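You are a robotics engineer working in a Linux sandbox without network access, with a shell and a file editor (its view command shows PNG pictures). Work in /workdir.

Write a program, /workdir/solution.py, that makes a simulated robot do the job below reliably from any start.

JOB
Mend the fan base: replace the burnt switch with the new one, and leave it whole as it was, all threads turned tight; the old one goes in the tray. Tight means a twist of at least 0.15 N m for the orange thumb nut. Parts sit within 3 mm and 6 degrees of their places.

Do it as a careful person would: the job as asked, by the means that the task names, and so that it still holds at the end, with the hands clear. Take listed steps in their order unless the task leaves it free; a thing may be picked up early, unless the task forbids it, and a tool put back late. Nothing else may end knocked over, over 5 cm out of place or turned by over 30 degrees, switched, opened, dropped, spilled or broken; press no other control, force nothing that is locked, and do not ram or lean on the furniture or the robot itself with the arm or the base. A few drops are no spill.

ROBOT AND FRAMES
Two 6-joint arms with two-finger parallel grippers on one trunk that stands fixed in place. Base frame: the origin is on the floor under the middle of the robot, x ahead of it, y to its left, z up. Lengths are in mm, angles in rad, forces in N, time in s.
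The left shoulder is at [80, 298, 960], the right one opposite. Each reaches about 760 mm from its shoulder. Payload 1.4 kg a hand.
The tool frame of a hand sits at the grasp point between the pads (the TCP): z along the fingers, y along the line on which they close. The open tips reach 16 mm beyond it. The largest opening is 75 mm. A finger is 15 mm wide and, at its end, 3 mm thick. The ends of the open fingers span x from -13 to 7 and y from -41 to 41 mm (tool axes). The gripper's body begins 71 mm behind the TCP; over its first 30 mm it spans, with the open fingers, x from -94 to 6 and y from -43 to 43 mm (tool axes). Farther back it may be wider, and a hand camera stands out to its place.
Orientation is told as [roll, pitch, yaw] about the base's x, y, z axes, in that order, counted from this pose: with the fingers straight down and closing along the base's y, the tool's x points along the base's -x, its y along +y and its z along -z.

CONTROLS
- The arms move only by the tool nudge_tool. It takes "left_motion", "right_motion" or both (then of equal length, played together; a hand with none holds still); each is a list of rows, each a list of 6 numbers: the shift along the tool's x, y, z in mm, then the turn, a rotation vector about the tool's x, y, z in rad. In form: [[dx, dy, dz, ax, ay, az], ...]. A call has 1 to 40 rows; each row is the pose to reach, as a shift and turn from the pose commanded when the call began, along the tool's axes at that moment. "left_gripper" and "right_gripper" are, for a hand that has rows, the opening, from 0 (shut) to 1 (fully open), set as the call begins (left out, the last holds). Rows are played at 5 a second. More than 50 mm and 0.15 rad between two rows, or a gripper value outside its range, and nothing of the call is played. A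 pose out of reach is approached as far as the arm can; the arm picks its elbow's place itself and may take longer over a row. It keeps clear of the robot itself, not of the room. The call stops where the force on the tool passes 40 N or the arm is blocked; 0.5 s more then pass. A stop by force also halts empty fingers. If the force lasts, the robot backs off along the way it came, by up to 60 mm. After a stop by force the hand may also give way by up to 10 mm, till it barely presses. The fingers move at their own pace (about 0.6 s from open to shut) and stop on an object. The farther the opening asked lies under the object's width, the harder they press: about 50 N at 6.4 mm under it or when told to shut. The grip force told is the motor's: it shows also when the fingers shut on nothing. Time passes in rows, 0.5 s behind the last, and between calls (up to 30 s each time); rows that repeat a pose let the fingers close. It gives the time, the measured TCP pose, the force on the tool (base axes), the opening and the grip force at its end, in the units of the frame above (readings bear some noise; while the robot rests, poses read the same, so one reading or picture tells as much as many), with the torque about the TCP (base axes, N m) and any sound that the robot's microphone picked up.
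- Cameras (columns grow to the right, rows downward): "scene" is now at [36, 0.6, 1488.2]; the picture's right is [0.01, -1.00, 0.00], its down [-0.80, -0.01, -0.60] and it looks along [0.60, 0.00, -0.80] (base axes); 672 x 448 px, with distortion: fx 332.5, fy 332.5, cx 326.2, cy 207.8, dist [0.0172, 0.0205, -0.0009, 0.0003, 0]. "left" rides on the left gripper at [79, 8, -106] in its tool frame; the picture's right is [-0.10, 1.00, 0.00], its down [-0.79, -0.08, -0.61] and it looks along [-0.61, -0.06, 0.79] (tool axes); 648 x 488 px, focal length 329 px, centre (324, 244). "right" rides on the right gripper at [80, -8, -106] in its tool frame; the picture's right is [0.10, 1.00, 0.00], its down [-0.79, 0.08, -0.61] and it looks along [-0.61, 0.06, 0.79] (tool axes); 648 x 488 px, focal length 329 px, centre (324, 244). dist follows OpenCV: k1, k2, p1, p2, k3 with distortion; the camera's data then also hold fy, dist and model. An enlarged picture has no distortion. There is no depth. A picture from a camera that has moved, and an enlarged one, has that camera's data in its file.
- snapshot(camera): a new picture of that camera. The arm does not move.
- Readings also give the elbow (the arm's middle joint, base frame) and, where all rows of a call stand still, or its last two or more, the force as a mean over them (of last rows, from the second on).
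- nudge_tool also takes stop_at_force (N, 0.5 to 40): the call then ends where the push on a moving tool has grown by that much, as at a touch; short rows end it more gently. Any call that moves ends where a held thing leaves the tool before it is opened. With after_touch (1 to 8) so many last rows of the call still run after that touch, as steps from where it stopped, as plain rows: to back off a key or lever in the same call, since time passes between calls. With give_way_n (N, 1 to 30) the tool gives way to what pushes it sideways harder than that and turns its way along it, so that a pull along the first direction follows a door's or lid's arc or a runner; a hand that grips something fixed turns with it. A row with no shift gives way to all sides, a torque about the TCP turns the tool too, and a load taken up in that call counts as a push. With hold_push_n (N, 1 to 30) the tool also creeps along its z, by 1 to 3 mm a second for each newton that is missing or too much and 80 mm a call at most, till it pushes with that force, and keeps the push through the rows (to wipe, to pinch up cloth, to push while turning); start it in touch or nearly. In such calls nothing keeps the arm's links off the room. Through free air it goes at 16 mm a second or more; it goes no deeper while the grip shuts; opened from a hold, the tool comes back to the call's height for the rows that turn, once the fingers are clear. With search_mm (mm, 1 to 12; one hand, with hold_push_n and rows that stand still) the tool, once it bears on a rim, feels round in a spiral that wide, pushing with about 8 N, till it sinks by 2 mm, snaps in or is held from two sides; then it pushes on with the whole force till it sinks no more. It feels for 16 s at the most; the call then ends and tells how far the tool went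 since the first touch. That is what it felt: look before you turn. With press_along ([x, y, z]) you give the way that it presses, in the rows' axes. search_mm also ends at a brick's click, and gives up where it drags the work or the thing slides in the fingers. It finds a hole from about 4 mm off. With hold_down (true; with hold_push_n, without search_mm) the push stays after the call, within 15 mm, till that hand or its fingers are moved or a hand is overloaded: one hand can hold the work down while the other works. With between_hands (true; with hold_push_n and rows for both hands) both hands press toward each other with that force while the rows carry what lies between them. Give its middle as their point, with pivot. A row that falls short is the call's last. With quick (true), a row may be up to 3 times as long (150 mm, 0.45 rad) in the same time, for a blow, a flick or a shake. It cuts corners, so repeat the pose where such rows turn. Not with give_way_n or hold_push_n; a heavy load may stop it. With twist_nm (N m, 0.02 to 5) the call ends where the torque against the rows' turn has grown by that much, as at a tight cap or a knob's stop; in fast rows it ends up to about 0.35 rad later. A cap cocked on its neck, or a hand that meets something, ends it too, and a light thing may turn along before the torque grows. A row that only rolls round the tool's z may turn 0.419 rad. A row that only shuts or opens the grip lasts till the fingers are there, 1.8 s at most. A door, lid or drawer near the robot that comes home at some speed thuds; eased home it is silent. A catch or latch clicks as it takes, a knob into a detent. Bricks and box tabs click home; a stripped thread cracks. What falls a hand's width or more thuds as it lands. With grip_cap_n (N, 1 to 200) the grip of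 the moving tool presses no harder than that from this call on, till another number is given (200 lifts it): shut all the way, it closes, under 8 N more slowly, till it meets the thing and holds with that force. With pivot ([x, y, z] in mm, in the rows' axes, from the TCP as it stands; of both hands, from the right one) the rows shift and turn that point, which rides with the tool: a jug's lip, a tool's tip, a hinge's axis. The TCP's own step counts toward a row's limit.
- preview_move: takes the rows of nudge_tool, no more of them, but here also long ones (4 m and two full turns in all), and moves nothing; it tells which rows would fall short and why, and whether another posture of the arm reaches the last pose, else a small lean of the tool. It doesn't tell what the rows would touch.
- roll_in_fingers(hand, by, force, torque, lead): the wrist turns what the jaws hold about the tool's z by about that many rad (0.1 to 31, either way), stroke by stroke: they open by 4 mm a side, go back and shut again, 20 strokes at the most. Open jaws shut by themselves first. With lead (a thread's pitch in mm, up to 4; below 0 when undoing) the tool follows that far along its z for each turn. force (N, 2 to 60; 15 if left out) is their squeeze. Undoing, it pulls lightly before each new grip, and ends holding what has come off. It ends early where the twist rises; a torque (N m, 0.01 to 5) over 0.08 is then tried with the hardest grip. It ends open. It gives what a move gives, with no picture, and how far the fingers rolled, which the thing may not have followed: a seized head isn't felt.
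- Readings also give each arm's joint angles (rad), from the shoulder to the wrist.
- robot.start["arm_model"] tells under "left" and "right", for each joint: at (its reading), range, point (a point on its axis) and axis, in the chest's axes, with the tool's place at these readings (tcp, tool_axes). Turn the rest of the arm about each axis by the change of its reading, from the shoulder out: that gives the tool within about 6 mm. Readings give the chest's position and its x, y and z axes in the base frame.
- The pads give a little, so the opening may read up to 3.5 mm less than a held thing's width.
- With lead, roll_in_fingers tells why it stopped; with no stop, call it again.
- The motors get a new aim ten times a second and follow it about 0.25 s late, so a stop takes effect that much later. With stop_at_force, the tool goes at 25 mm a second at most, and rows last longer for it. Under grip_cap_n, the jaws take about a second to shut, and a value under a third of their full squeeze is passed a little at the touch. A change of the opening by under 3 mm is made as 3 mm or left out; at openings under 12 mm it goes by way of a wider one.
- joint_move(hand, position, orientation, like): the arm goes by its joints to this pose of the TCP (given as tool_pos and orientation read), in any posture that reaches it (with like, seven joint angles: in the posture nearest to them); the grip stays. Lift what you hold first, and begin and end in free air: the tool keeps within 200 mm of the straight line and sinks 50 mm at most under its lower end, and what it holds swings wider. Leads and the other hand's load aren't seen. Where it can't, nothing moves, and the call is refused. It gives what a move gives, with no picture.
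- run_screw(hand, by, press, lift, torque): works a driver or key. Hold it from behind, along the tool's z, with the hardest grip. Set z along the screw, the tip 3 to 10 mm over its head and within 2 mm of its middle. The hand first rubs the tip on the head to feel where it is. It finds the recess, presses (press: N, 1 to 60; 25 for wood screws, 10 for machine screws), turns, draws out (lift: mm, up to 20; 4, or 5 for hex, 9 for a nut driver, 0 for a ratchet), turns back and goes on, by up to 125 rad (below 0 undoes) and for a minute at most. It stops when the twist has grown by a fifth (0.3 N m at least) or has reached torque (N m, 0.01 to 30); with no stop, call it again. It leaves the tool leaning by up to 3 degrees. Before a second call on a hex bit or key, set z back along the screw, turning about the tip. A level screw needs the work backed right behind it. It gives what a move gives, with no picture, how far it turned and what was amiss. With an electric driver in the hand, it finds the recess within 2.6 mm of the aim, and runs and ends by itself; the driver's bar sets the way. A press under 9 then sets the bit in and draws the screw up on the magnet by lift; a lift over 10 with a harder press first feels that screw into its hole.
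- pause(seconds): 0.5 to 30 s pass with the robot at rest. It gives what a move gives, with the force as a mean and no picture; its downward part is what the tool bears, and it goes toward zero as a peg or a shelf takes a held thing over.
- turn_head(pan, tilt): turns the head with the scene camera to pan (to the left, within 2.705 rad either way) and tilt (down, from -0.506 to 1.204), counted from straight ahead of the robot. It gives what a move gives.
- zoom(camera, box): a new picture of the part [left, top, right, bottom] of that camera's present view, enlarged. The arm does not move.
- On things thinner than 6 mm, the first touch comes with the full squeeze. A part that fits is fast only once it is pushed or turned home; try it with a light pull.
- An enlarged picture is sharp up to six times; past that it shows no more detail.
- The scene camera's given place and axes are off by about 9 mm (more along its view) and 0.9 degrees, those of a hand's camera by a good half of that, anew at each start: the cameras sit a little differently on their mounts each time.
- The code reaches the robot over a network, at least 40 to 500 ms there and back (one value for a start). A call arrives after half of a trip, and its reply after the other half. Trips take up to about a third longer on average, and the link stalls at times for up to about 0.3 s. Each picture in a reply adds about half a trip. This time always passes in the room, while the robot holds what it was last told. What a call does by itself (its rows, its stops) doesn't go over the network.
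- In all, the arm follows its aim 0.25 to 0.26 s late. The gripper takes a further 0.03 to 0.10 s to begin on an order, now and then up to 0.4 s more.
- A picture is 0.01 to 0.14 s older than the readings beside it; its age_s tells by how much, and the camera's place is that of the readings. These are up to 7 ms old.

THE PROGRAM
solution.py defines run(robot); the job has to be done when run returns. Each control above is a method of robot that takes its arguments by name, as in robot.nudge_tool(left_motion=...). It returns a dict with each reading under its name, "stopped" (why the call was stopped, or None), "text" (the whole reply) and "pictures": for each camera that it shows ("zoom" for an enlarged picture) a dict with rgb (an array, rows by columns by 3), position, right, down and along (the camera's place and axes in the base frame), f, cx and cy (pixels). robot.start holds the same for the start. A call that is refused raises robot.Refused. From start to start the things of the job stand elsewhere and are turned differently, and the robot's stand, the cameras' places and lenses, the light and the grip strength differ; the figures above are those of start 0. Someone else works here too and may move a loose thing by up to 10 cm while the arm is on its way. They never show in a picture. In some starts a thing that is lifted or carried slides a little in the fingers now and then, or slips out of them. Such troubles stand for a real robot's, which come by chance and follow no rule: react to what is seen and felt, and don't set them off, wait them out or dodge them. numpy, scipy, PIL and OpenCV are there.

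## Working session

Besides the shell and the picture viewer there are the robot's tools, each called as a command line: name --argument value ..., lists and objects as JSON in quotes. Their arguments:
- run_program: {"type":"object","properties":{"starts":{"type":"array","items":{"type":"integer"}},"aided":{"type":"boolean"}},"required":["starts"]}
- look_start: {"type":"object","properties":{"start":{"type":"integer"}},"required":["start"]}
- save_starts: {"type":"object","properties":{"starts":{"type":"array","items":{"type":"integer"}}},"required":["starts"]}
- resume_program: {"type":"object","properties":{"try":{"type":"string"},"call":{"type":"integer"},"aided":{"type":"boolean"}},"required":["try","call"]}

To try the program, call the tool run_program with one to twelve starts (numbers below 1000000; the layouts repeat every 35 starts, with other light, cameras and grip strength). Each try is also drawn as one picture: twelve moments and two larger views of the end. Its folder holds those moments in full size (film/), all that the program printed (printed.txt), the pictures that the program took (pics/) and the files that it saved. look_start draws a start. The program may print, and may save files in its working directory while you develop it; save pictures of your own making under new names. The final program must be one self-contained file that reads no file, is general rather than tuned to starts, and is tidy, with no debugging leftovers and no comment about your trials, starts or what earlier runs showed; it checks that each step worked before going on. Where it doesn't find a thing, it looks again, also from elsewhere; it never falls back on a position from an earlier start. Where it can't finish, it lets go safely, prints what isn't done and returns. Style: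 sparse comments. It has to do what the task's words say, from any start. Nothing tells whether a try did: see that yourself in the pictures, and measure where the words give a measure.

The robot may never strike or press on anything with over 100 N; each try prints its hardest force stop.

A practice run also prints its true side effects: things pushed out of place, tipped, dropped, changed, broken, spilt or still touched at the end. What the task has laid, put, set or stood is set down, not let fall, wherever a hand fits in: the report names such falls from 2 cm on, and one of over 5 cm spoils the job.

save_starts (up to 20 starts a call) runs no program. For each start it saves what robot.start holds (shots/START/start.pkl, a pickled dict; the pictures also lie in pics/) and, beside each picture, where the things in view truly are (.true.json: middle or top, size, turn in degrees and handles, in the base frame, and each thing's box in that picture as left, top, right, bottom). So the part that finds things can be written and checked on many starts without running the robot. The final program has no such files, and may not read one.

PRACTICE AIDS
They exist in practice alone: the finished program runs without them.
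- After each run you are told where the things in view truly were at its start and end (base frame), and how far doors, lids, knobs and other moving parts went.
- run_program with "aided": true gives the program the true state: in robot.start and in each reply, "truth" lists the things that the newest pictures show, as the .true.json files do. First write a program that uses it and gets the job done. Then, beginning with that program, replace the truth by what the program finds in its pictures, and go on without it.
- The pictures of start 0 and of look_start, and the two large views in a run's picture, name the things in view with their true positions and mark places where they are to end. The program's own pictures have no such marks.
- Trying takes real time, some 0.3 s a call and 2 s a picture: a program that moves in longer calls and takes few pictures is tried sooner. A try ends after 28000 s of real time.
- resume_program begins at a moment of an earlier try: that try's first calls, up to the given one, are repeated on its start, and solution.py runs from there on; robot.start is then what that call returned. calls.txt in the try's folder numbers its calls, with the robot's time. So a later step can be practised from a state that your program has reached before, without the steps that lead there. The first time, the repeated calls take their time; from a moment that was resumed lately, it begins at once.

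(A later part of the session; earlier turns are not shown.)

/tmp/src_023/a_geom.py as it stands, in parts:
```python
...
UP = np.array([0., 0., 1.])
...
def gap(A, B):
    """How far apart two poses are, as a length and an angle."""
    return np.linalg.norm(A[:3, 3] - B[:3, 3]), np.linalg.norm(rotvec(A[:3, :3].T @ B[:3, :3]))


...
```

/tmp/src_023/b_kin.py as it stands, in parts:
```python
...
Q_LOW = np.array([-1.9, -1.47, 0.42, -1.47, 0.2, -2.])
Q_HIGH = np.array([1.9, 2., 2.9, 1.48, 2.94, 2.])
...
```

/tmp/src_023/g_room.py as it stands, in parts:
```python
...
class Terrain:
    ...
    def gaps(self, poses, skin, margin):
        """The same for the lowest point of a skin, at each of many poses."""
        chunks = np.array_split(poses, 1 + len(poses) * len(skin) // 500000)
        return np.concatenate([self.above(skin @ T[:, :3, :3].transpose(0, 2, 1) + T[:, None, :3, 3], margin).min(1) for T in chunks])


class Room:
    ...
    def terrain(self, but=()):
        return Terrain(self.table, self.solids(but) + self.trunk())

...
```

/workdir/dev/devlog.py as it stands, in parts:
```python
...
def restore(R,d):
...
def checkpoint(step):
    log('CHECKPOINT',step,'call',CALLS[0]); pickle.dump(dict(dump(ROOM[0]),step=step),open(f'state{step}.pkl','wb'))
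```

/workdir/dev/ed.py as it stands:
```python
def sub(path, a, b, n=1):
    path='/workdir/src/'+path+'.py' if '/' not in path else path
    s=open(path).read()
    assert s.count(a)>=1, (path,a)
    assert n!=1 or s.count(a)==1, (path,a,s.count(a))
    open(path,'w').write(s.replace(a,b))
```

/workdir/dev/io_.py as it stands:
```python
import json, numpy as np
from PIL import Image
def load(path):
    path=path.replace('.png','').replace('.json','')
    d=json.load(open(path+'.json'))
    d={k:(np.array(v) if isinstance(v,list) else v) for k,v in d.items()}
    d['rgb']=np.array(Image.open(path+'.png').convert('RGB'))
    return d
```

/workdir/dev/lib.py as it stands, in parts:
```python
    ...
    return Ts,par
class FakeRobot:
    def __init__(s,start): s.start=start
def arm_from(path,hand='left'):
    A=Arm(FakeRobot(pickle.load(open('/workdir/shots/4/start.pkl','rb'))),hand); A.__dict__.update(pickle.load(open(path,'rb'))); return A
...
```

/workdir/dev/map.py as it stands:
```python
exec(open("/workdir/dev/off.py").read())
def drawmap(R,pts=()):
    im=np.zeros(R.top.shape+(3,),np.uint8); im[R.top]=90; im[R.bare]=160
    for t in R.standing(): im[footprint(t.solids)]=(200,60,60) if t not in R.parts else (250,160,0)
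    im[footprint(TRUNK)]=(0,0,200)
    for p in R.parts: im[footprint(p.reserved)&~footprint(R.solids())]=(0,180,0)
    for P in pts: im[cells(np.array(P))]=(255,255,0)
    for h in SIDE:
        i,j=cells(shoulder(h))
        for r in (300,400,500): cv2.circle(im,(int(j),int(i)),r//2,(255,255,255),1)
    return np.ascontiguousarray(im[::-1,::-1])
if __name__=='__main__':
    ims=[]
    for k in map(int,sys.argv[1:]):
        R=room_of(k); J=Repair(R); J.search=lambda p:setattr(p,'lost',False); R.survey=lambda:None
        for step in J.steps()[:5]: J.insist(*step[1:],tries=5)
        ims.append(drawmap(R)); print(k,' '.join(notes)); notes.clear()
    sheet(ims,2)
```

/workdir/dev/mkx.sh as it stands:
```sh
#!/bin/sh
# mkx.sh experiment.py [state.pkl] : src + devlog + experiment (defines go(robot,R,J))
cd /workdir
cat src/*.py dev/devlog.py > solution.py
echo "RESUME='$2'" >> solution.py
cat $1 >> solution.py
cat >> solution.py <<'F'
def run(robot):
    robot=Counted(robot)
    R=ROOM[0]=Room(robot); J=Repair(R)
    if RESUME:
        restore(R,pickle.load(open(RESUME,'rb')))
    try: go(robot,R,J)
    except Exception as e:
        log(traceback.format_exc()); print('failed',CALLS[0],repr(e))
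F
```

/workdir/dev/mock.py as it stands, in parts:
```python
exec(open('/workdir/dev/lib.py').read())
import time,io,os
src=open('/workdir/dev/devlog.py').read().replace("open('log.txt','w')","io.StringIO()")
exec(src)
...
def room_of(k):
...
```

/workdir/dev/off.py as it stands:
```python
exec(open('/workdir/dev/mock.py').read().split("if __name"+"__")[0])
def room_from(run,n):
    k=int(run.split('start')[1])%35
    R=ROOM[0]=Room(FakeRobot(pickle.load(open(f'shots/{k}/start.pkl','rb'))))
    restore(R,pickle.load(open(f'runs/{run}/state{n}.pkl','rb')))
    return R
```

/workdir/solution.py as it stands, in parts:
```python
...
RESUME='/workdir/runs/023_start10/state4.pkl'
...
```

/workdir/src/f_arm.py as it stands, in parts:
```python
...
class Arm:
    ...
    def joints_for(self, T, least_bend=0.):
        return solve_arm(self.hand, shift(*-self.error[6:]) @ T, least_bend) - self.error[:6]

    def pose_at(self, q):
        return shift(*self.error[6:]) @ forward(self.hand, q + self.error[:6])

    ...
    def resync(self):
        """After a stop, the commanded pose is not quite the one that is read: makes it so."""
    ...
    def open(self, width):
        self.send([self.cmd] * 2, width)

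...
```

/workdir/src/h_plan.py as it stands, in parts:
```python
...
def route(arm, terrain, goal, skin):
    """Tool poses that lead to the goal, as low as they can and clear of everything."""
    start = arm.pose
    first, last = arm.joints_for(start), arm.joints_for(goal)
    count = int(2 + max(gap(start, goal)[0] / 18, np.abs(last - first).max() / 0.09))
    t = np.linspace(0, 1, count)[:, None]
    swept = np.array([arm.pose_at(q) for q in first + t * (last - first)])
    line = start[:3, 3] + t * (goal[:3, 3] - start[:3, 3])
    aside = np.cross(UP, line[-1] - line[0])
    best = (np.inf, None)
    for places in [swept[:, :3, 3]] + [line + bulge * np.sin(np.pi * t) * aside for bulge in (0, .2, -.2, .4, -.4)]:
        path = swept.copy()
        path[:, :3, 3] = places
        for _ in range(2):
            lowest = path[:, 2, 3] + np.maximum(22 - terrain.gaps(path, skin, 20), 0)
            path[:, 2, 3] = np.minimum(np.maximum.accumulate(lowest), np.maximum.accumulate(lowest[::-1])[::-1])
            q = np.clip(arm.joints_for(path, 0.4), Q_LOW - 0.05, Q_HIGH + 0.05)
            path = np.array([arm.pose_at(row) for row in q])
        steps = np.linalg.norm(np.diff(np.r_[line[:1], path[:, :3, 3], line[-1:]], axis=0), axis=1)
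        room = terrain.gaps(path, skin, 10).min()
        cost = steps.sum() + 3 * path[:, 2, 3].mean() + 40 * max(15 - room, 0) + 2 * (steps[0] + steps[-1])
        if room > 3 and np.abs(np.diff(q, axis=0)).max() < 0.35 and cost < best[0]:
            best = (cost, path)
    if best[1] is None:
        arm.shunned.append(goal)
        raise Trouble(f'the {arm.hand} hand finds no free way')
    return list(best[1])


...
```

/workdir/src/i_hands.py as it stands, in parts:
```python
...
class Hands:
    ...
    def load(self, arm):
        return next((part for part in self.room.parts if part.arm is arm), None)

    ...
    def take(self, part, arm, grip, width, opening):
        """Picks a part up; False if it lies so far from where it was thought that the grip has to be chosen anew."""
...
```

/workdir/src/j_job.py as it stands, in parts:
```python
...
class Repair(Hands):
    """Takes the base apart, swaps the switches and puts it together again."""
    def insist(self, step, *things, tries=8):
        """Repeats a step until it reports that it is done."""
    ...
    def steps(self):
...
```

```bash
cd /workdir && cat dev/devlog.py dev/main.py dev/lg.sh dev/ev.sh; cat dev/exp3.py; ls runs | tail -30; df -h /workdir | tail -1
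```

```text
import pickle, time, os, traceback
np.set_printoptions(precision=2,suppress=True,linewidth=220)
LOGF=open('log.txt','w')
ROOM=[None]
def log(*a):
    print(*a,file=LOGF,flush=True)
def FF():
    return np.eye(4) if ROOM[0] is None or ROOM[0].base.pose is None else ROOM[0].base.pose
def rel(T):
    return (inv(FF())@T)[:3,3]
def show(T):
    return f"{rel(T).round(1)} tilt {np.degrees(tilt(T)):.1f} yaw {np.degrees(heading(inv(FF())@T)):.1f}"
def tw(T):
    x=untwist(T); return f"{x[:3].round(1)} {np.degrees(x[3:]).round(1)}"
def overlay(tag,view,shape,T):
    if not DRAW: return
    im=np.ascontiguousarray(view.rgb[...,::-1]).copy()
    e=shape.edges(inv(T)[:3,3]).seen(view,T)
    for u in view.project(apply(T,e.P)):
        if np.abs(u).max()<1e4: cv2.circle(im,tuple(int(x) for x in np.round(u*16)),14,(255,0,255),-1,cv2.LINE_AA,4)
    os.makedirs('ov',exist_ok=True); cv2.imwrite(f'ov/{CALLS[0]:04d}_{tag}.jpg',im)
DRAW=True
CALLS=[0]; TROUBLES=[]
def trace(kind,*a):
    c=f'{CALLS[0]:4d}'
    if kind=='send':
        arm,n,grip,opt=a; r=arm.reply
        extra={k:v for k,v in r.items() if not k.startswith(('left_','right_','chest','head p','truth','text','pictures')) and k!='t' and v is not None and 'joints allow' not in k}
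        opt={k:v for k,v in opt.items() if 'gripper' not in k}
        log(f"{c} {r['t']:.0f} {arm.hand[0]} n{n}",'' if grip is None else f'g{grip:.0f}',rel(arm.pose).round(1),'lag',(arm.reading[:3,3]-arm.cmd[:3,3]).round(1),np.degrees(rotvec(arm.reading[:3,:3]@arm.cmd[:3,:3].T)).round(1),'F',arm.force.round(1),'M',arm.torque,'w',arm.width,opt or '',extra or '')
    elif kind=='sight':
        arm,view,fit,exp,shape=a
        tool=arm.true_of(view.reading); new=tool@arm.mount@exp@inv(fit.T)@inv(arm.mount)
        name=next((t.name for t in [ROOM[0].base,ROOM[0].tray]+ROOM[0].parts if t.shape is shape),'?')
        log(c,'  sight',name,round(fit.share,2),fit.count,'change',(new[:3,3]-tool[:3,3]).round(1),np.degrees(rotvec(new[:3,:3]@tool[:3,:3].T)).round(2))
        if fit.count: overlay('sight',view,shape,fit.T)
    elif kind=='measure':
        part,view,fit=a
        log(c,'  measure',part.name,round(fit.share,2),fit.count,'change',tw(part.arm.mount@fit.T@inv(part.in_hand))); overlay('measure',view,part.shape,fit.T)
    elif kind=='above':
        part,view,fit=a
        log(c,'  above',part.name,round(fit.share,2),fit.count,show(view.cam@fit.T),'was',show(part.arm.pose@part.in_hand)); overlay('above',view,part.shape,fit.T)
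    elif kind=='matches': log(c,'    likeness',round(a[2],2))
    elif kind=='mount': log(c,'mount',a[0].hand,a[1][:3,3],round(a[2],2))
    elif kind=='search':
        log(c,'search',a[0].name,round(a[1],2),'' if a[2] is None else show(a[2]))
        if a[2] is not None: overlay('search',a[3],a[0].shape,inv(a[3].cam)@a[2])
    elif kind=='recognise':
        part,view,score,T,like,share=a
        log(c,'recognise',part.name,round(like,2),round(share,2),'' if T is None else show(T))
        if T is not None: overlay('rec',view,part.shape,inv(view.cam)@T)
    elif kind=='plan':
        plan,cost,arm,G,w,op=a; T=plan.part.pose@G
        log(c,'PLAN',plan.part.name,'from',show(plan.part.pose),arm.hand,'width',w,op,'roll',round(np.degrees(T[2,1])),'lean',round(np.degrees(np.arcsin(-T[2,0]))),'cost',round(cost,2),'stops' if plan.stops is not None else '')
    elif kind=='trouble': log(c,'TROUBLE',a[0]); TROUBLES.append(CALLS[0])
    elif kind=='checkpoint': checkpoint(*a)
    else: log(c,kind.upper(),*[show(x) if isinstance(x,np.ndarray) and x.shape==(4,4) else x for x in a])
class Counted:
    def __init__(s,robot): s._r=robot
    def __getattr__(s,k):
        v=getattr(s._r,k)
        if k in('start','Refused'): return v
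        def f(*a,**kw):
            r=v(*a,**kw); CALLS[0]+=1; return r
        return f
PK=('pose','home','in_hand','width','seated','lost','turns','doubt')
def all_parts(R): return R.parts
def dump(R):
    return dict(calls=CALLS[0],head=R.head,table=R.table,bare=np.packbits(R.bare),top=np.packbits(R.top),things=[t.pose for t in (R.base,R.tray,R.leaflet)],
        clutter=[t.solids[0].corners for t in R.clutter],frame={k:v for k,v in R.frame.__dict__.items() if k in('f','c','h','w','told','cam','white')},
        parts=[dict({k:getattr(p,k,None) for k in PK},arm=p.arm and p.arm.hand,reserved=[s.corners for s in p.reserved]) for p in all_parts(R)],
        arms=[{k:v for k,v in A.__dict__.items() if k not in('robot','reply','frame')} for A in R.arms],
        frames=[{k:v for k,v in A.frame.__dict__.items() if k in('f','c','h','w','told','cam','white')} for A in R.arms])
def bare_view(d):
    v=View.__new__(View); v.white=150; v.__dict__.update(d); return v
def restore(R,d):
    CALLS[0]=d['calls']; R.head,R.table=d['head'],d['table']; n=R.bare.size
    R.bare,R.top=(np.unpackbits(d[k])[:n].reshape(R.bare.shape)>0 for k in('bare','top'))
    for t,T in zip((R.base,R.tray,R.leaflet),d['things']): t.pose=T
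    for c in d['clutter']: R.add_clutter(Solid(c))
    if len(d['parts'])==8: d['parts']=d['parts'][:3]+d['parts'][5:]
    R.frame=bare_view(d['frame'])
    for A,s,f in zip(R.arms,d['arms'],d['frames']): A.__dict__.update(s); A.frame=bare_view(f)
    for p,s in zip(all_parts(R),d['parts']):
        p.__dict__.update({k:v for k,v in s.items() if v is not None or k not in('turns','doubt')}); p.arm=next((A for A in R.arms if A.hand==s['arm']),None); p.reserved=[Solid(c) for c in s['reserved']]
def checkpoint(step):
    log('CHECKPOINT',step,'call',CALLS[0]); pickle.dump(dict(dump(ROOM[0]),step=step),open(f'state{step}.pkl','wb'))
def run(robot):
    robot=Counted(robot); t0=time.process_time()
    R=ROOM[0]=Room(robot); J=Repair(R); first=0
    if RESUME:
        d=pickle.load(open(RESUME,'rb')); restore(R,d); first=d['step']
    try:
        for k,(name,*step) in enumerate(J.steps()):
            if k<first: continue
            if k>=LAST: break
            log('=====',k,name)
            J.insist(*step,tries=TRIES)
            checkpoint(k+1)
        J.insist(J.withdraw,tries=3)
        print('done',CALLS[0],'troubles',TROUBLES)
    except Exception as e:
        log(traceback.format_exc()); print('failed',k,CALLS[0],repr(e),TROUBLES)
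    log('cpu',time.process_time()-t0)
#!/bin/sh
# lg.sh run from to  : log lines by call number
awk -v a=$2 -v b=$3 '{n=$1+0; if(n>0)c=n; if(c>=a&&c<=b)print}' runs/$1/log.txt | sed -e "s/; the commanded pose is now the measured one//; s/  */ /g; s/\[ /[/g; s/ \]/]/g; s/{'grip_cap_n': \([0-9]*\)}/cap\1/" | cut -c1-${4:-170}
#!/bin/sh
# ev.sh run [from] [to]: events only
sh /workdir/dev/lg.sh $1 ${2:-0} ${3:-99999} 400 | grep "=====\|TROUBLE\|PLAN\|PLACE\|SEAT\|ENTER\|TIGHT\|STARTED\|recognise\|search\|stopped" | sed -e 's/ thumb nut//; s/.* [lr] n[0-9]* .*stopped.: .\(.*\)/  & /; s/lag.*stopped.: /ST /' | cut -c1-${4:-125}
def run(robot):
    robot=Counted(robot)
    R=ROOM[0]=Room(robot); J=Repair(R)
    for arm in R.arms: arm.calibrate(View(robot.start['pictures'][arm.hand]))
    for arm in sorted(R.arms,key=lambda a:a.pose[2,3]): J.rest(arm)
    R.survey()
    for nut,force in zip(R.nuts,(25,60)):
      try:
        arm,stroke=stroke_for(R,nut)
        k=max(len(stroke)-5,1)
        J.come_to(nut,arm,stroke[k:])
        arm.shut(force)
        base=arm.cmd; r0=arm.reading
        c=(arm.reading@inv(arm.pose)@nut.home)[:3,3]; ax=(arm.reading@inv(arm.pose)@nut.home)[:3,2]
        def at(a): return shift(*c)@pose(rot(ax*a*DEG))@shift(*-c)@base
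        out=[]
        def go(a):
            arm.send([at(a)]*2)
            got=np.degrees(rotvec(arm.reading[:3,:3]@r0[:3,:3].T))@ax
            out.append(f"{a:.0f}:{got:.1f}/{arm.torque[2]:.2f}"+(f"[{arm.heard}]" if arm.heard else '')); arm.heard=''
        for a in np.arange(1,13,1.): go(a)
        for a in np.arange(15,28,4.): go(a)
        print(nut.name,arm.hand,'lean',round(np.degrees(leaning(stroke[0]))),'sweep',8*len(stroke),'w',arm.width,'\n ccw',' '.join(out)); out.clear()
        for a in np.r_[np.arange(24,3,-4.),np.arange(2,-20,-2.),np.arange(-20,-8*k,-4.)]:
            go(a)
            if abs(arm.torque[2])>1.5: break
        print(' cw',' '.join(out),'w',arm.width); out.clear()
        a0=a
        for a in np.arange(a0+2,a0+24,2.): go(a)
        print(' back',' '.join(out)); out.clear()
        arm.open(40); arm.follow([raised(arm.pose,30)],rest=1)
      except Trouble as e:
        print('trouble',e,' '.join(out)); J.recover()
017_start9
018_start0
018_start1
018_start10
018_start2
018_start3
018_start4
018_start5
018_start8
019_start0
019_start2
019_start8
019_start9
020_start8
021_start2
021_start8
022_start2
022_start8
022_start9
023_start0
023_start1
023_start10
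023_start2
023_start3
023_start4
023_start5
023_start7
024_start4
025_start4
026_start10
/dev/vda        252G  3.2G   78G   4% /
```

```bash
cd /workdir && python - <<'E'
exec(open('/workdir/dev/ed.py').read())
sub('/workdir/dev/lib.py',"class FakeRobot:\n","class FakeRobot:\n    class Refused(Exception): pass\n")
E
(timeout 560 python dev/mock.py 5 11 16 19 23 26 0 1 2 3 4 6 7 8 9 10 12 > /tmp/m1.txt 2>&1 &); timeout 560 python dev/mock.py 13 14 15 17 18 20 21 22 24 25 27 28 29 30 31 32 33 34 > /tmp/m2.txt 2>&1; sleep 15; cat /tmp/m1.txt /tmp/m2.txt | cut -c1-420
```

```text
5 [ 410. -127.] nea:l20/168 >-86,224 far:r-15/104 >129,-172 cove:r-0(2.7) >276,-342 !!the right hand finds no free way cove:r10(2.7) cove:r20(2.8) cove:r20(2.9) batt:r20(3.2) >-176,134 burn:r5(0.2) >29,-240 new:rV-15(14.8) >-158,27* new:r50(6.5) >158,-264* new:r5(0.2) >0,-4 batt:r20(0.4) >0,0 cove:r20(0.4) near:l15(0.1) >-56,68 far:r10(0.1) >56,-68 23s
11 [ 445. -163.] nea:r5/152 >-147,123 far:r-5/112 >181,-137 cove:r-0(2.8) >226,-341 batt:r-0(3.1) >-170,33 burn:r5(0.2) >31,-218 new:r-5(9.6) >191,-186* new:r50(5.1) >129,-167* new:r10(0.1) >-0,-4 batt:r-0(0.0) >0,0 cove:r-0(0.0) near:r10(0.1) >-56,68 far:r-0(0.0) >56,-68 19s
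16 [ 375. -163.] nea:r-10/104 >-143,59 far:r-5/112 >163,-156 cove:r-0(2.8) >287,-280 batt:r-0(2.2) >-154,184 burn:r10(0.2) >89,-294 new:r-15(11.1) >179,-319* new:r-35(5.7) >322,-421* new:r10(0.1) >-0,-4 batt:r0(0.1) >0,0 cove:r0(0.0) near:r0(0.0) >-56,68 far:r0(0.0) >56,-68 21s
19 [ 410. -127.] nea:l20/168 >-108,202 far:r-15/104 >197,-149 cove:r-0(2.4) >265,-330 batt:r-0(2.3) >-165,77 burn:r10(0.2) >69,-214 new:l25(9.9) >-156,254* new:r50(5.7) >181,-195* new:r5(0.1) >0,-4 batt:r-0(0.0) >0,0 cove:r-0(0.0) near:l15(0.1) >-56,68 far:r-0(0.0) >56,-68 21s
23 [ 445. -163.] nea:r5/152 >-147,123 far:r-5/112 >136,-205 cove:r-0(2.3) >215,-352 batt:r-0(2.8) >-170,33 burn:r10(0.2) >8,-242 new:rV-35(7.6) >142,-162* new:r20(0.5) >-0,-4 batt:r-0(0.0) >0,0 cove:r0(0.0) near:r10(0.1) >-56,68 far:r0(0.0) >56,-68 15s
26 [ 410. -127.] nea:l20/168 >-97,235 far:r-15/104 >50,-183 cove:r-0(3.0) >288,-398 batt:r10(2.8) >-165,122 burn:r5(0.2) >91,-294 new:l25(10.2) >-147,207* new:l-35(6.1) >-59,183* new:r25(0.9) >0,-4 batt:r10(0.1) >0,0 cove:r-0(0.0) near:l15(0.1) >-56,68 far:r5(0.1) >56,-68 20s
0 [530. 150.] nea:l25/176 >-150,86 far:l30/64 >-150,-106 cove:l-0(1.8) >-86,278 batt:l-0(2.6) >-166,-10 burn:l35(2.2) >13,-249 new:r-5(9.2) >-94,-363* new:l50(5.6) >-147,-159* new:l5(0.3) >0,-4 batt:l-0(0.1) >0,0 cove:l-0(0.2) near:l-10(0.1) >-56,68 far:l30(0.5) >56,-68 23s
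1 [480. 150.] nea:l25/176 >60,214 far:l20/88 >76,278 cove:l-0(1.6) >-68,278 batt:l-0(2.8) >-100,438 burn:l25(0.8) >-9,-230 new:r45(6.8) >-153,-158* new:l10(0.2) >0,-4 batt:l-0(0.0) >0,0 cove:l0(0.1) near:l15(0.1) >-56,68 far:l20(0.2) >56,-68 19s
2 [480. 150.] nea:l25/176 >60,214 far:l20/88 >-148,-90 cove:l-0(1.6) >-68,278 batt:l-0(2.8) >-116,454 burn:l30(1.6) >20,-263 new:l50(5.8) >-145,-159* new:l0(0.3) >0,-4 batt:l-0(0.0) >0,0 cove:l0(0.1) near:l10(0.1) >-56,68 far:l25(0.5) >56,-68 18s
3 [480. 200.] nea:l25/168 >-20,180 far:l15/192 >60,212 cove:l-0(1.7) >-84,308 batt:l30(3.7) >-116,-380 burn:l20(0.7) >23,-232 new:r37(9.6) >-26,-327* new:r50(5.4) >-151,-145* new:l5(0.2) >0,-4 batt:l30(1.0) >0,0 cove:l0(0.0) near:l-10(0.1) >-56,68 far:l15(0.1) >56,-68 25s
4 [380. 150.] nea:l25/176 >112,358 far:l-0/104 >-32,-250 cove:l-0(1.7) >-16,278 batt:l-0(2.8) >-16,438 burn:r25(0.8) >94,-300 new:r-10(9.2) >-22,-309* new:r50(5.5) >-10,-314* new:r25(0.8) >0,-4 batt:l-0(0.0) >0,0 cove:l-0(0.0) near:l10(0.2) >-56,68 far:l5(0.1) >56,-68 24s
6 [530. 150.] nea:l25/176 >-22,182 far:l30/64 >-150,38 cove:l-0(2.0) >-102,278 batt:l-0(3.3) >-150,438 burn:l35(1.9) >22,-229 new:r-7(9.5) >-62,-393* new:r50(5.6) >-153,-95* new:l0(0.3) >0,-4 batt:l0(0.1) >0,0 cove:l-0(0.2) near:l-10(0.1) >-56,68 far:l30(0.6) >56,-68 26s
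7 [480. 150.] nea:l25/176 >-116,166 far:l20/88 >-148,-58 cove:l-0(1.7) >-36,278 batt:l-0(2.8) >-116,422 burn:l25(0.8) >-10,-233 new:lV20(17.5) >-147,-114* new:l50(5.3) >-145,-127* new:l0(0.3) >0,-4 batt:l0(0.0) >0,0 cove:l-0(0.1) near:l-10(0.1) >-56,68 far:l25(0.5) >56,-68 25s
8 [530. 150.] nea:l25/176 >-22,182 far:l30/64 >26,198 cove:l-0(2.2) >-102,278 batt:l-0(3.3) >-150,438 burn:l40(3.5) >68,-214 new:l50(5.4) >-146,-111* new:l0(0.3) >0,-4 batt:l0(0.1) >0,0 cove:l-0(0.2) near:l-10(0.1) >-56,68 far:l30(0.5) >56,-68 25s
9 [480. 200.] nea:l25/168 >-20,180 far:l15/192 >-36,-188 cove:l-0(1.8) >-84,324 batt:l20(3.4) >-132,-364 burn:l40(2.6) >84,-295 new:l-15(9.3) >-141,-111* new:l50(5.2) >-144,-113* new:l5(0.2) >0,-4 batt:l20(0.7) >0,0 cove:l0(0.0) near:l-10(0.1) >-56,68 far:l20(0.2) >56,-68 23s
10 [530. 100.] nea:l25/176 >-22,184 far:l35/64 >58,216 cove:l-10(2.1) >-102,280 batt:l-10(3.2) >-134,456 burn:l40(2.5) >2,-235 new:r0(9.1) >-87,-384* new:r50(5.7) >-155,-155* new:l15(0.5) >0,-4 batt:l-10(0.3) >0,0 cove:l-10(0.3) near:l-15(0.2) >-56,68 far:l35(1.0) >56,-68 25s
12 [480. 200.] nea:l25/168 >60,180 far:l15/192 >-148,-60 cove:l-0(1.5) >-68,260 batt:l-0(2.9) >-116,420 burn:l25(0.8) >34,-229 new:r50(5.5) >-131,-134* new:l10(0.2) >0,-4 batt:l-0(0.0) >0,0 cove:l-0(0.0) near:l-5(0.1) >-56,68 far:l30(0.5) >56,-68 19s
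13 [530. 150.] nea:l25/176 >26,182 far:l30/64 >-134,-138 cove:l-0(1.7) >-102,262 batt:l-0(2.4) >-166,-10 burn:l35(1.7) >-7,-254 new:r50(5.8) >-171,-206* new:l10(0.3) >0,-4 batt:l-0(0.1) >0,0 cove:l-0(0.2) near:l10(0.2) >-56,68 far:l30(0.5) >56,-68 18s
14 [530. 150.] nea:l25/176 >26,182 far:l30/64 >-38,-202 cove:l-0(2.1) >-86,262 batt:l-0(3.1) >-134,422 burn:l40(3.4) >54,-196 new:l50(5.3) >-153,-69* new:l10(0.3) >0,-4 batt:l0(0.1) >0,0 cove:l-0(0.2) near:l10(0.2) >-56,68 far:l30(0.6) >56,-68 23s
15 [380. 100.] nea:l25/176 >112,184 far:l-0/192 >64,168 cove:l-0(1.7) >32,296 batt:l-0(2.2) >-48,472 burn:r15(0.3) >-13,-285 new:rV0(12.7) >99,-353* new:r50(4.9) >102,-360* new:r15(0.3) >0,-4 batt:l-0(0.0) >0,0 cove:l-0(0.0) near:l10(0.1) >-56,68 far:l10(0.1) >56,-68 25s
17 [430. 100.] nea:l25/176 >-98,168 far:l10/192 >-146,-56 cove:l-0(1.4) >14,280 batt:l-0(2.2) >-98,456 burn:r25(0.8) >47,-216 new:r-35(5.3) >-13,-379* new:r25(0.8) >0,-4 batt:l-0(0.0) >0,0 cove:l-0(0.0) near:l10(0.1) >-56,68 far:r35(0.6) >56,-68 18s
18 [480.  50.] nea:l25/176 >-52,170 far:l30/64 >-36,-182 cove:l10(1.8) >-52,330 batt:l10(2.4) >-164,-6 burn:r25(0.9) >96,-300 new:r20(9.2) >-14,-257* new:r-35(5.5) >-131,-144* new:l10(0.3) >0,-4 batt:l10(0.2) >0,0 cove:l10(0.3) near:l-20(0.3) >-56,68 far:r30(0.5) >56,-68 25s
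20 [480.  50.] nea:l25/176 >-52,170 far:l30/64 >-148,10 cove:l10(1.9) >-36,298 batt:l10(2.5) >-100,474 burn:r25(0.9) >23,-231 new:r5(8.7) >-35,-382* new:r50(5.4) >-128,-145* new:l10(0.3) >0,-4 batt:l10(0.2) >0,0 cove:l10(0.3) near:l-20(0.3) >-56,68 far:r30(0.5) >56,-68 25s
21 [530. 250.] nea:l25/160 >58,194 far:l20/64 >-134,-142 cove:l-0(1.9) >-102,258 batt:l-0(2.6) >-166,-14 burn:l40(3.5) >84,-276 new:r15(9.0) >-94,-397* new:r-35(5.6) >-114,-370* new:l20(0.6) >0,-4 batt:l-0(0.0) >0,0 cove:l0(0.1) near:l25(0.2) >-56,68 far:l25(0.3) >56,-68 29s
22 [430. 100.] nea:l25/176 >-66,168 far:l10/192 >30,168 cove:l-0(1.6) >-18,296 batt:l-0(2.3) >-98,472 burn:r25(0.8) >33,-240 new:rV50(9.0) >-12,-441* new:r25(0.8) >0,-4 batt:l0(0.0) >0,0 cove:l0(0.0) near:l-10(0.2) >-56,68 far:l10(1.2) >56,-68 21s
24 [380. 150.] nea:l25/176 >-64,166 far:l-0/104 >128,150 cove:l-0(1.4) >48,278 batt:l-0(2.1) >-64,438 burn:l15(0.4) >29,-236 new:l50(6.9) >-53,-166* new:l15(0.3) >0,-4 batt:l-0(0.0) >0,0 cove:l-0(0.0) near:l-10(0.1) >-56,68 far:l20(0.2) >56,-68 19s
25 [530. 200.] nea:l25/168 >42,180 far:l25/72 >-150,-348 cove:l-0(1.9) >-86,260 batt:l-0(3.3) >-134,420 burn:l30(1.4) >3,-273 new:l-5(9.3) >-127,-137* new:r50(5.2) >-152,-66* new:l5(0.2) >0,-4 batt:l-0(0.1) >0,0 cove:l-0(0.1) near:l-5(0.4) >-56,68 far:l25(0.3) >56,-68 23s
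27 [480. 250.] nea:l25/160 >60,194 far:l10/192 >-36,-174 cove:l-0(1.6) >-84,274 batt:l-0(3.1) >-164,2 burn:l35(1.7) >85,-297 new:r50(5.2) >-127,-331* new:l5(0.2) >0,-4 batt:l0(0.0) >0,0 cove:l0(0.0) near:l15(0.1) >-56,68 far:l20(0.9) >56,-68 19s
28 [480. 200.] nea:l25/168 >60,180 far:l15/192 >-148,-60 cove:l-0(1.5) >-68,260 batt:l-0(2.9) >-116,420 burn:l25(0.8) >51,-211 new:r20(8.9) >-33,-387* new:l50(5.4) >-135,-135* new:l10(0.2) >0,-4 batt:l-0(0.0) >0,0 cove:l-0(0.0) near:l-5(0.1) >-56,68 far:l30(0.5) >56,-68 27s
29 [430. 100.] nea:l25/176 >-98,168 far:l10/192 >-146,-56 cove:l-0(1.4) >14,280 batt:l-0(2.2) >-98,456 burn:r25(0.8) >96,-300 new:rV45(8.6) >-12,-297* new:r25(0.8) >0,-4 batt:l-0(0.0) >0,0 cove:l-0(0.0) near:l10(0.1) >-56,68 far:r35(0.6) >56,-68 19s
30 [430. 100.] nea:l25/176 >-98,168 far:l10/192 >-146,-56 cove:l-0(1.4) >14,280 batt:l-0(2.2) >-98,456 burn:r25(0.8) >96,-300 new:r20(8.6) >-12,-243* new:r-35(5.1) >-40,-183* new:l10(0.3) >0,-4 batt:l-0(0.0) >0,0 cove:l-0(0.0) near:l10(0.1) >-56,68 far:r35(0.6) >56,-68 25s
31 [530. 150.] nea:l25/176 >26,182 far:l30/64 >-150,54 cove:l-0(1.8) >-86,262 batt:l-0(3.0) >-134,422 burn:l35(2.2) >1,-264 new:r50(5.2) >-152,-64* new:l-0(0.3) >0,-4 batt:l0(0.1) >0,0 cove:l-0(0.2) near:l10(0.2) >-56,68 far:l30(0.6) >56,-68 18s
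32 [530. 200.] nea:l25/168 >42,180 far:l25/72 >-134,-332 cove:l-0(1.9) >-86,260 batt:l-0(3.3) >-134,420 burn:l25(0.9) >9,-200 new:l-35(5.3) >-150,-38* new:l10(0.2) >0,-4 batt:l-0(0.1) >0,0 cove:l-0(0.1) near:l-5(0.4) >-56,68 far:l25(0.4) >56,-68 17s
33 [430. 150.] nea:l25/176 >78,166 far:l5/192 >-146,-58 cove:l-0(1.4) >-18,262 batt:l-0(2.3) >-98,438 burn:l20(0.5) >-25,-255 new:r-35(5.7) >-125,-157* new:l-0(0.4) >0,-4 batt:l0(0.0) >0,0 cove:l-0(0.0) near:l-10(0.1) >-56,68 far:l5(0.3) >56,-68 17s
34 [530. 200.] nea:l25/168 >42,180 far:l25/72 >-134,-156 cove:l-0(2.1) >-86,260 batt:l-0(3.3) >-134,420 burn:l35(1.6) >59,-200 new:l-35(5.3) >-150,-38* new:l10(0.2) >0,-4 batt:l-0(0.1) >0,0 cove:l-0(0.1) near:l-5(0.4) >-56,68 far:l25(0.3) >56,-68 14s
```

```bash
cd /workdir && timeout 500 python dev/map.py 5 11 0 4 2>&1 | cut -c1-300
```

```text
5 nea:l20/168 >-86,224 far:r-15/104 >129,-172 cove:r-0(2.7) >276,-342 !!the right hand finds no free way cove:r10(2.7) >276,-342 !!the right hand finds no free way cove:r20(2.8) >276,-342 !!the right hand finds no free way cove:r20(2.9) >276,-342 batt:r20(3.2) >-176,134
11 nea:r5/152 >-147,123 far:r-5/112 >181,-137 cove:r-0(2.8) >226,-341 batt:r-0(3.1) >-170,33
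0 nea:l25/176 >-150,86 far:l30/64 >-150,-106 cove:l-0(1.8) >-86,278 batt:l-0(2.6) >-166,-10
4 nea:l25/176 >112,358 far:l-0/104 >-32,-250 cove:l-0(1.7) >-16,278 batt:l-0(2.8) >-16,438
```

View /workdir/dev/a.png

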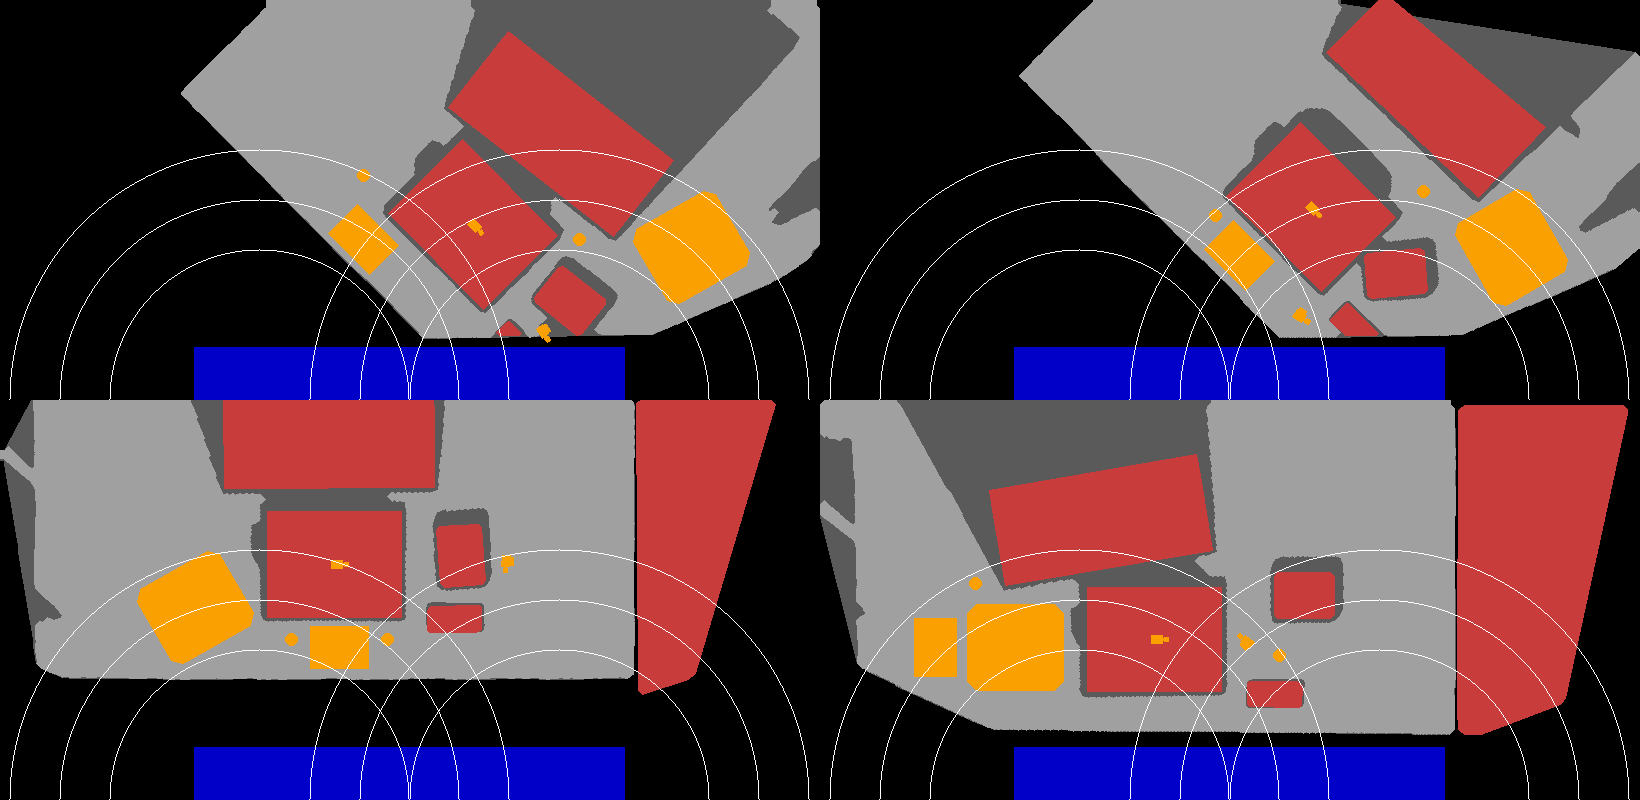

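```bash
cd /workdir && cat > /tmp/r5.py <<'E'
exec(open("/workdir/dev/off.py").read())
_route=route
def route(arm,terrain,goal,skin):
    try: return _route(arm,terrain,goal,skin)
    except Trouble:
        start=arm.pose
        first, last = arm.joints_for(start), arm.joints_for(goal)
        print('start',start[:3,3],first,'goal',goal[:3,3],last, terrain.gaps(np.array([start,goal]),skin,10), terrain.gaps(np.array([start,goal]),skin,20))
        count = int(2 + max(gap(start, goal)[0] / 18, np.abs(last - first).max() / 0.09))
        t = np.linspace(0, 1, count)[:, None]
        swept = np.array([arm.pose_at(q) for q in first + t * (last - first)])
        line = start[:3, 3] + t * (goal[:3, 3] - start[:3, 3])
        aside = np.cross(UP, line[-1] - line[0])
        for places in [swept[:, :3, 3]] + [line + bulge * np.sin(np.pi * t) * aside for bulge in (0, .2, -.2, .4, -.4)]:
            path = swept.copy()
            path[:, :3, 3] = places
            for _ in range(2):
                lowest = path[:, 2, 3] + np.maximum(22 - terrain.gaps(path, skin, 20), 0)
                path[:, 2, 3] = np.minimum(np.maximum.accumulate(lowest), np.maximum.accumulate(lowest[::-1])[::-1])
                q = np.clip(arm.joints_for(path, 0.4), Q_LOW - 0.05, Q_HIGH + 0.05)
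                path = np.array([arm.pose_at(row) for row in q])
            print(path[:,2,3].round(), terrain.gaps(path, skin, 10).round(), np.abs(np.diff(q, axis=0)).max())
        raise SystemExit
R=room_of(5); J=Repair(R); J.search=lambda p:setattr(p,'lost',False); R.survey=lambda:None
for step in J.steps()[:5]: J.insist(*step[1:],tries=5)
E
python /tmp/r5.py
```

```text
start [ 410.71 -126.29  900.  ] [ 0.49  0.66  1.26  1.22  1.57 -0.29] goal [ 363.5  -564.87  794.  ] [-0.82  0.72  1.61  0.82  1.57  1.27] [15.8 25. ] [15.8 25. ]
[ 906.  906.  906.  906.  906.  906.  906.  929.  951.  968.  990. 1018. 1036. 1038. 1043. 1048. 1048. 1048. 1049. 1049. 1050. 1051. 1053. 1055. 1057. 1050.  794.] [ 22.  22.  22.  22.  22.  22.  22.  39.  39.  39.  22.   1.  16.  16.  19.  24.  24.  25.  25.  24.  24.  23.  24.  23.  22. 252.  25.] 0.9659563170643444
[ 906.  906.  906.  906.  906.  906.  906.  906.  906.  906.  910.  919.  923.  929.  954.  978. 1002. 1042. 1044. 1044. 1044. 1044. 1045. 1054. 1058. 1055.  794.] [ 22.  22.  22.  22.  22.  22.  22.  22.  22.  47.  39.  39.  39.  39.  39.  39.  39.  25.  27.  26.  25.  24.  22.  24.  27. 255.  25.] 0.9659563170643441
[ 906.  906.  906.  906.  906.  912.  939.  975. 1014. 1026. 1032. 1035. 1039. 1041. 1042. 1043. 1044. 1044. 1045. 1046. 1047. 1049. 1052. 1055. 1057. 1050.  794.] [ 22.  22.  22.  22.  22.  27.  39.  21.  34.  28.  19.  17.  20.  19.  17.  19.  20.  21.  21.  21.  21.  21.  22.  23.  21. 251.  25.] 0.9659563170643441
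[906. 906. 906. 906. 906. 906. 906. 906. 906. 906. 906. 906. 906. 906. 906. 906. 906. 906. 906. 906. 906. 906. 912. 940. 979. 989. 794.] [ 22.  22.  22.  22.  22.  22.  22.  22.  22.  49.  49.  57.  71. 109. 109.  94.  68.  55.  86. 100.  88.  68.  47.  40.  62. 220.  25.] 0.6704671416815052
[ 906.  906.  906.  906.  943.  972.  993. 1011. 1023. 1027. 1027. 1028. 1030. 1031. 1032. 1033. 1034. 1035. 1037. 1039. 1040. 1044. 1046. 1050. 1054. 1055.  794.] [ 22.  22.  22.  22.  39.  38.  38.  38.  32.  21.  13.   9.   9.   6.   6.   5.   7.   8.  11.  12.  14.  15.  17.  19.  20. 153.  25.] 0.9659563170643441
[ 906.  906.  906.  906.  906.  906.  906.  906.  906. 1039. 1046. 1047. 1048. 1048. 1048. 1047. 1046. 1040.  909.  909.  909.  909.  909.  909.  909.  798.  794.] [ 22.  22.  22.  22.  22.  22.  22.  27.  27. 156. 158. 157.  17.  17.  17. 158. 158. 156.  30.  30.  30. 112. 112. 106. 140.  29.  25.] 0.5086817279989742
```

```bash
cd /workdir && python - <<'E'
exec(open('/workdir/dev/ed.py').read())
sub('h_plan',"if room > 3 and np.abs(np.diff(q, axis=0)).max() < 0.35 and cost < best[0]:","smooth = (np.abs(np.diff(q, axis=0)).max(1) < 0.25 + steps[1:-1] / 200).all()\n        if room > 3 and smooth and cost < best[0]:")
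sub('/workdir/dev/devlog.py',"def checkpoint(step):","def resync_all(R):\n    for A in R.arms: A.take(R.robot.start); A.resync()\ndef checkpoint(step):")
sub('/workdir/dev/main.py',"restore(R,d); first","restore(R,d); resync_all(R); first")
sub('/workdir/dev/mkx.sh',"restore(R,pickle.load(open(RESUME,'rb')))","restore(R,pickle.load(open(RESUME,'rb'))); resync_all(R)")
E
python - <<'E'
import pickle,json,glob
s=pickle.load(open('/workdir/shots/4/start.pkl','rb'))
print([k for k in s])
f=glob.glob('/workdir/shots/4/pics/*scene*.true.json')[0]
print(open(f).read()[:1500])
E
sh dev/lg.sh 023_start10 900 915 200; ls runs/026_start10; cat runs/026_start10/printed.txt | head
```

```text
['stopped', 'text', 't', 'left_tool_pos', 'left_orientation', 'left_wrist_force', 'left_ft_torque', 'left_width', 'left_finger_force', 'left_joint angles', 'left_elbow', 'right_tool_pos', 'right_orientation', 'right_wrist_force', 'right_ft_torque', 'right_width', 'right_finger_force', 'right_joint angles', 'right_elbow', 'chest position', 'chest axes', 'head pan, tilt', 'pictures', 'arm_model']
{"time_s": 0.0, "things": [{"name": "black base cover", "centre": [380.0, 150.0, 838.0], "size": [191.0, 171.0, 45.0], "yaw": -90.0, "tilt": 0, "foot_top_z": [816.0, 861.0], "box": [233, 175, 310, 232]}, {"name": "new switch", "centre": [375.0, -29.0, 748.0], "size": [34.0, 16.0, 23.0], "yaw": 51.0, "tilt": 90, "foot_top_z": [740.0, 756.0], "box": [335, 210, 347, 221]}, {"name": "orange thumb nut", "centre": [324.0, 218.0, 828.0], "size": [26.0, 26.0, 15.0], "yaw": -90.0, "tilt": 0, "foot_top_z": [820.0, 835.0], "box": [238, 214, 250, 225]}, {"name": "orange thumb nut", "centre": [436.0, 82.0, 828.0], "size": [26.0, 26.0, 15.0], "yaw": -90.0, "tilt": 0, "foot_top_z": [820.0, 835.0], "box": [295, 177, 305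, 187]}, {"name": "scrap", "top": [470.0, -150.0, 744.0], "size": [114.0, 84.0], "yaw": -90.0}, {"name": "tray", "centre": [470.0, -150.0, 754.0], "size": [120.0, 90.0, 28.0], "yaw": -90.0, "tilt": 0, "foot_top_z": [740.0, 768.0], "box": [359, 171, 402, 201]}, {"name": "switch block", "centre": [270.0, -90.0, 745.0], "size": [110.0, 50.0, 11.0], "yaw": -90.0, "tilt": 0, "foot_top_z": [740.0, 751.0], "box": [342, 241, 384, 261]}, {"name": "leaflet", "centre": [617.0, 256.0, 873.0], "size": [420.0, 193.0, 265.0], "yaw": -81.0, "tilt": 0, "foot_top_z": [740.0, 1005.0], "box": [160, 55, 319, 180]}]}
 900 1416 l n1 [-57.6 64.3 101.3] lag [-1.2 2.4 -2.] [-0.2 1.5 5.2] F [3.2 -1. -0.2] M [0.02 0.02 0.03] w 40.0 {'stops so far': '3, the hardest at 41 N'}
 901 1417 l n1 [-56.1 64. 100.9] lag [0.4 2.7 -0.6] [-0.3 1.4 5.] F [2.9 -0.4 0.6] M [-0.01 0.05 0.02] w 40.0 {'stops so far': '3, the hardest at 41 N'}
 902 1418 l n1 [-56.8 63.1 99.6] lag [0.7 2.1 -1.4] [-0.3 1.3 4.9] F [2.9 -0.5 0.4] M [-0.05 0.02 0.03] w 40.0 {'stops so far': '3, the hardest at 41 N'}
 903 1419 l n1 [-58.6 63.6 99.4] lag [-0.5 2.3 -1.5] [-0.3 1.3 4.9] F [4.1 -1.3 0.2] M [0. 0.01 0.] w 40.0 {'stops so far': '3, the hardest at 41 N'}
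 904 1420 l n2 g0 [-56.8 62.5 99.2] lag [1.3 1.2 -1.6] [-0.4 0.8 4.7] F [2.9 -0.5 0.2] M [-0.01 0.45 0.08] w 25.0 cap45 {'stops so far': '3, the hardest at 41 N'}
 905 1421 l n1 [-56.6 63. 99.2] lag [1.1 1.6 -1.7] [-0.6 0.7 6.9] F [3.2 -0.5 -0.8] M [-0.08 0.1 0.38] w 25.0 {'stops so far': '3, the hardest at 41 N'}
 906 1422 l n1 [-56.6 63.2 99.5] lag [1.3 1.8 -1.3] [-0.6 0.6 6.7] F [4.4 -1.2 -0.3] M [-0.03 0.19 0.26] w 25.0 {'stops so far': '3, the hardest at 41 N'}
 907 1423 l n1 [-56.6 63.7 99.5] lag [1.6 2.2 -1.4] [-0.5 0.6 6.3] F [3.5 -1.7 0.2] M [0.1 0.12 0.18] w 24.8 {'stops so far': '3, the hardest at 41 N'}
 908 1424 l n1 [-56.8 63.2 99.4] lag [1.5 1.5 -1.5] [-0.6 0.6 7.] F [3.2 -2.5 0.1] M [0.08 0.21 0.47] w 24.5 {'stops so far': '3, the hardest at 41 N'}
 909 1425 l n2 g40 [-54.6 62.5 102.8] lag [3.5 0.9 2.3] [-0.3 0.3 3.8] F [-2.5 0.8 -0.5] M [0.01 -0.02 0.] w 39.5 {'stops so far': '3, the hardest at 41 N'}
 909 TIGHT -0.11111111111111699
 910 1426 l n5 [-52.9 61.8 122.3] lag [1.5 1.5 -3.2] [-0.4 1.1 4.1] F [1. -0.2 -1.5] M [-0.06 -0.04 -0.03] w 39.5 {'stops so far': '3, the hardest at 41 N'}
 911 sight fan base 0.77 72 change [-0.6 0.9 -1.7] [0.07 0.14 0.06]
 912 sight near thumb nut 0.73 60 change [0.8 1.6 -0.9] [-0.55 0.57 1.23]
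 912 likeness 0.83
 912 SEAT near thumb nut [-56.2 67.3 80.5] tilt 0.8 yaw -1.2
CHECKPOINT 10 call 912
===== 10 screw on the far thumb nut
 912 PLAN far thumb nut from [-15.1 176.5 -0.5] tilt 0.0 yaw -13.9 left width 25.5 39.5 roll 0 lean 30 cost 1.15 
 913 1436 l n40 g40 [-27.5 186.6 58.5] lag [-9.5 4.9 0.8] [0.4 0.9 5.2] F [-2.9 -0.7 0.5] M [0.08 0.01 0.04] w 39.5 {'stops so far': '3, the hardest at 41 N'}
 914 1437 l n4 g40 [-24.7 187.8 54.8] lag [-10.9 5.8 1.4] [0.5 1.1 4.8] F [-0.8 -0.4 0.5] M [0.05 0.02 -0.01] w 39.5 {'stops so far': '3, the hardest at 41 N'}
 915 sight fan base 0.87 163 change [0.8 -1.7 2.8] [0.22 -0.43 -0.38]
calls.txt
film
film.png
log.txt
pics
printed.txt
solution.py
every row is in reach
[ 0.41  0.94  0.76  1.29  1.48 -1.11] [ 0.41  0.94  0.74  1.28  1.49 -1.11] [ 4.24 -0.24  4.27] [-3.2  1.5 -1.1]
[ 0.43  0.99  0.67  1.32  1.46 -1.09] [ 0.43  0.98  0.68  1.31  1.47 -1.1 ] [3.43 0.07 4.05] [-3.7  0.9 -1.2]
[ 0.46  1.    0.64  1.34  1.44 -1.08] [ 0.46  1.02  0.62  1.35  1.45 -1.09] [ 0.74  0.95 -1.49] [ 3.  -2.3  0.1]
[ 0.46  1.06  0.52  1.4   1.44 -1.08] [ 0.46  1.06  0.49  1.33  1.45 -1.09] [21.04 -9.43  8.24] [-3.7  1.6 -0.4]
[ 0.46  1.06  0.52  1.4   1.44 -1.08] [ 0.46  1.07  0.49  1.31  1.45 -1.09] [ 23.64 -11.03   5.84] [-4.13  1.96 -1.54]
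[ 0.46  1.06  0.52  1.4   1.44 -1.08] [ 0.46  1.07  0.48  1.31  1.45 -1.09] [ 24.84 -11.43   7.44] [-4.25  2.34 -1.69]
the left arm: stopped in row 1 (left hand): the force on the tool passed its limit at 40 N (the readings are from after the stop); the commanded pose is now the measured one []
[ 0.46  1.12  0.45  1.26  1.46 -1.09] [ 0.46  1.12  0.45  1.26  1.46 -1.09] [0. 0. 0.] [-12.9   6.9  -2.5]
the left arm: stopped in row 3 (left hand): the force on the tool passed its limit at 40 N (the readings are from after the stop); the commanded pose is now the measured one []
```

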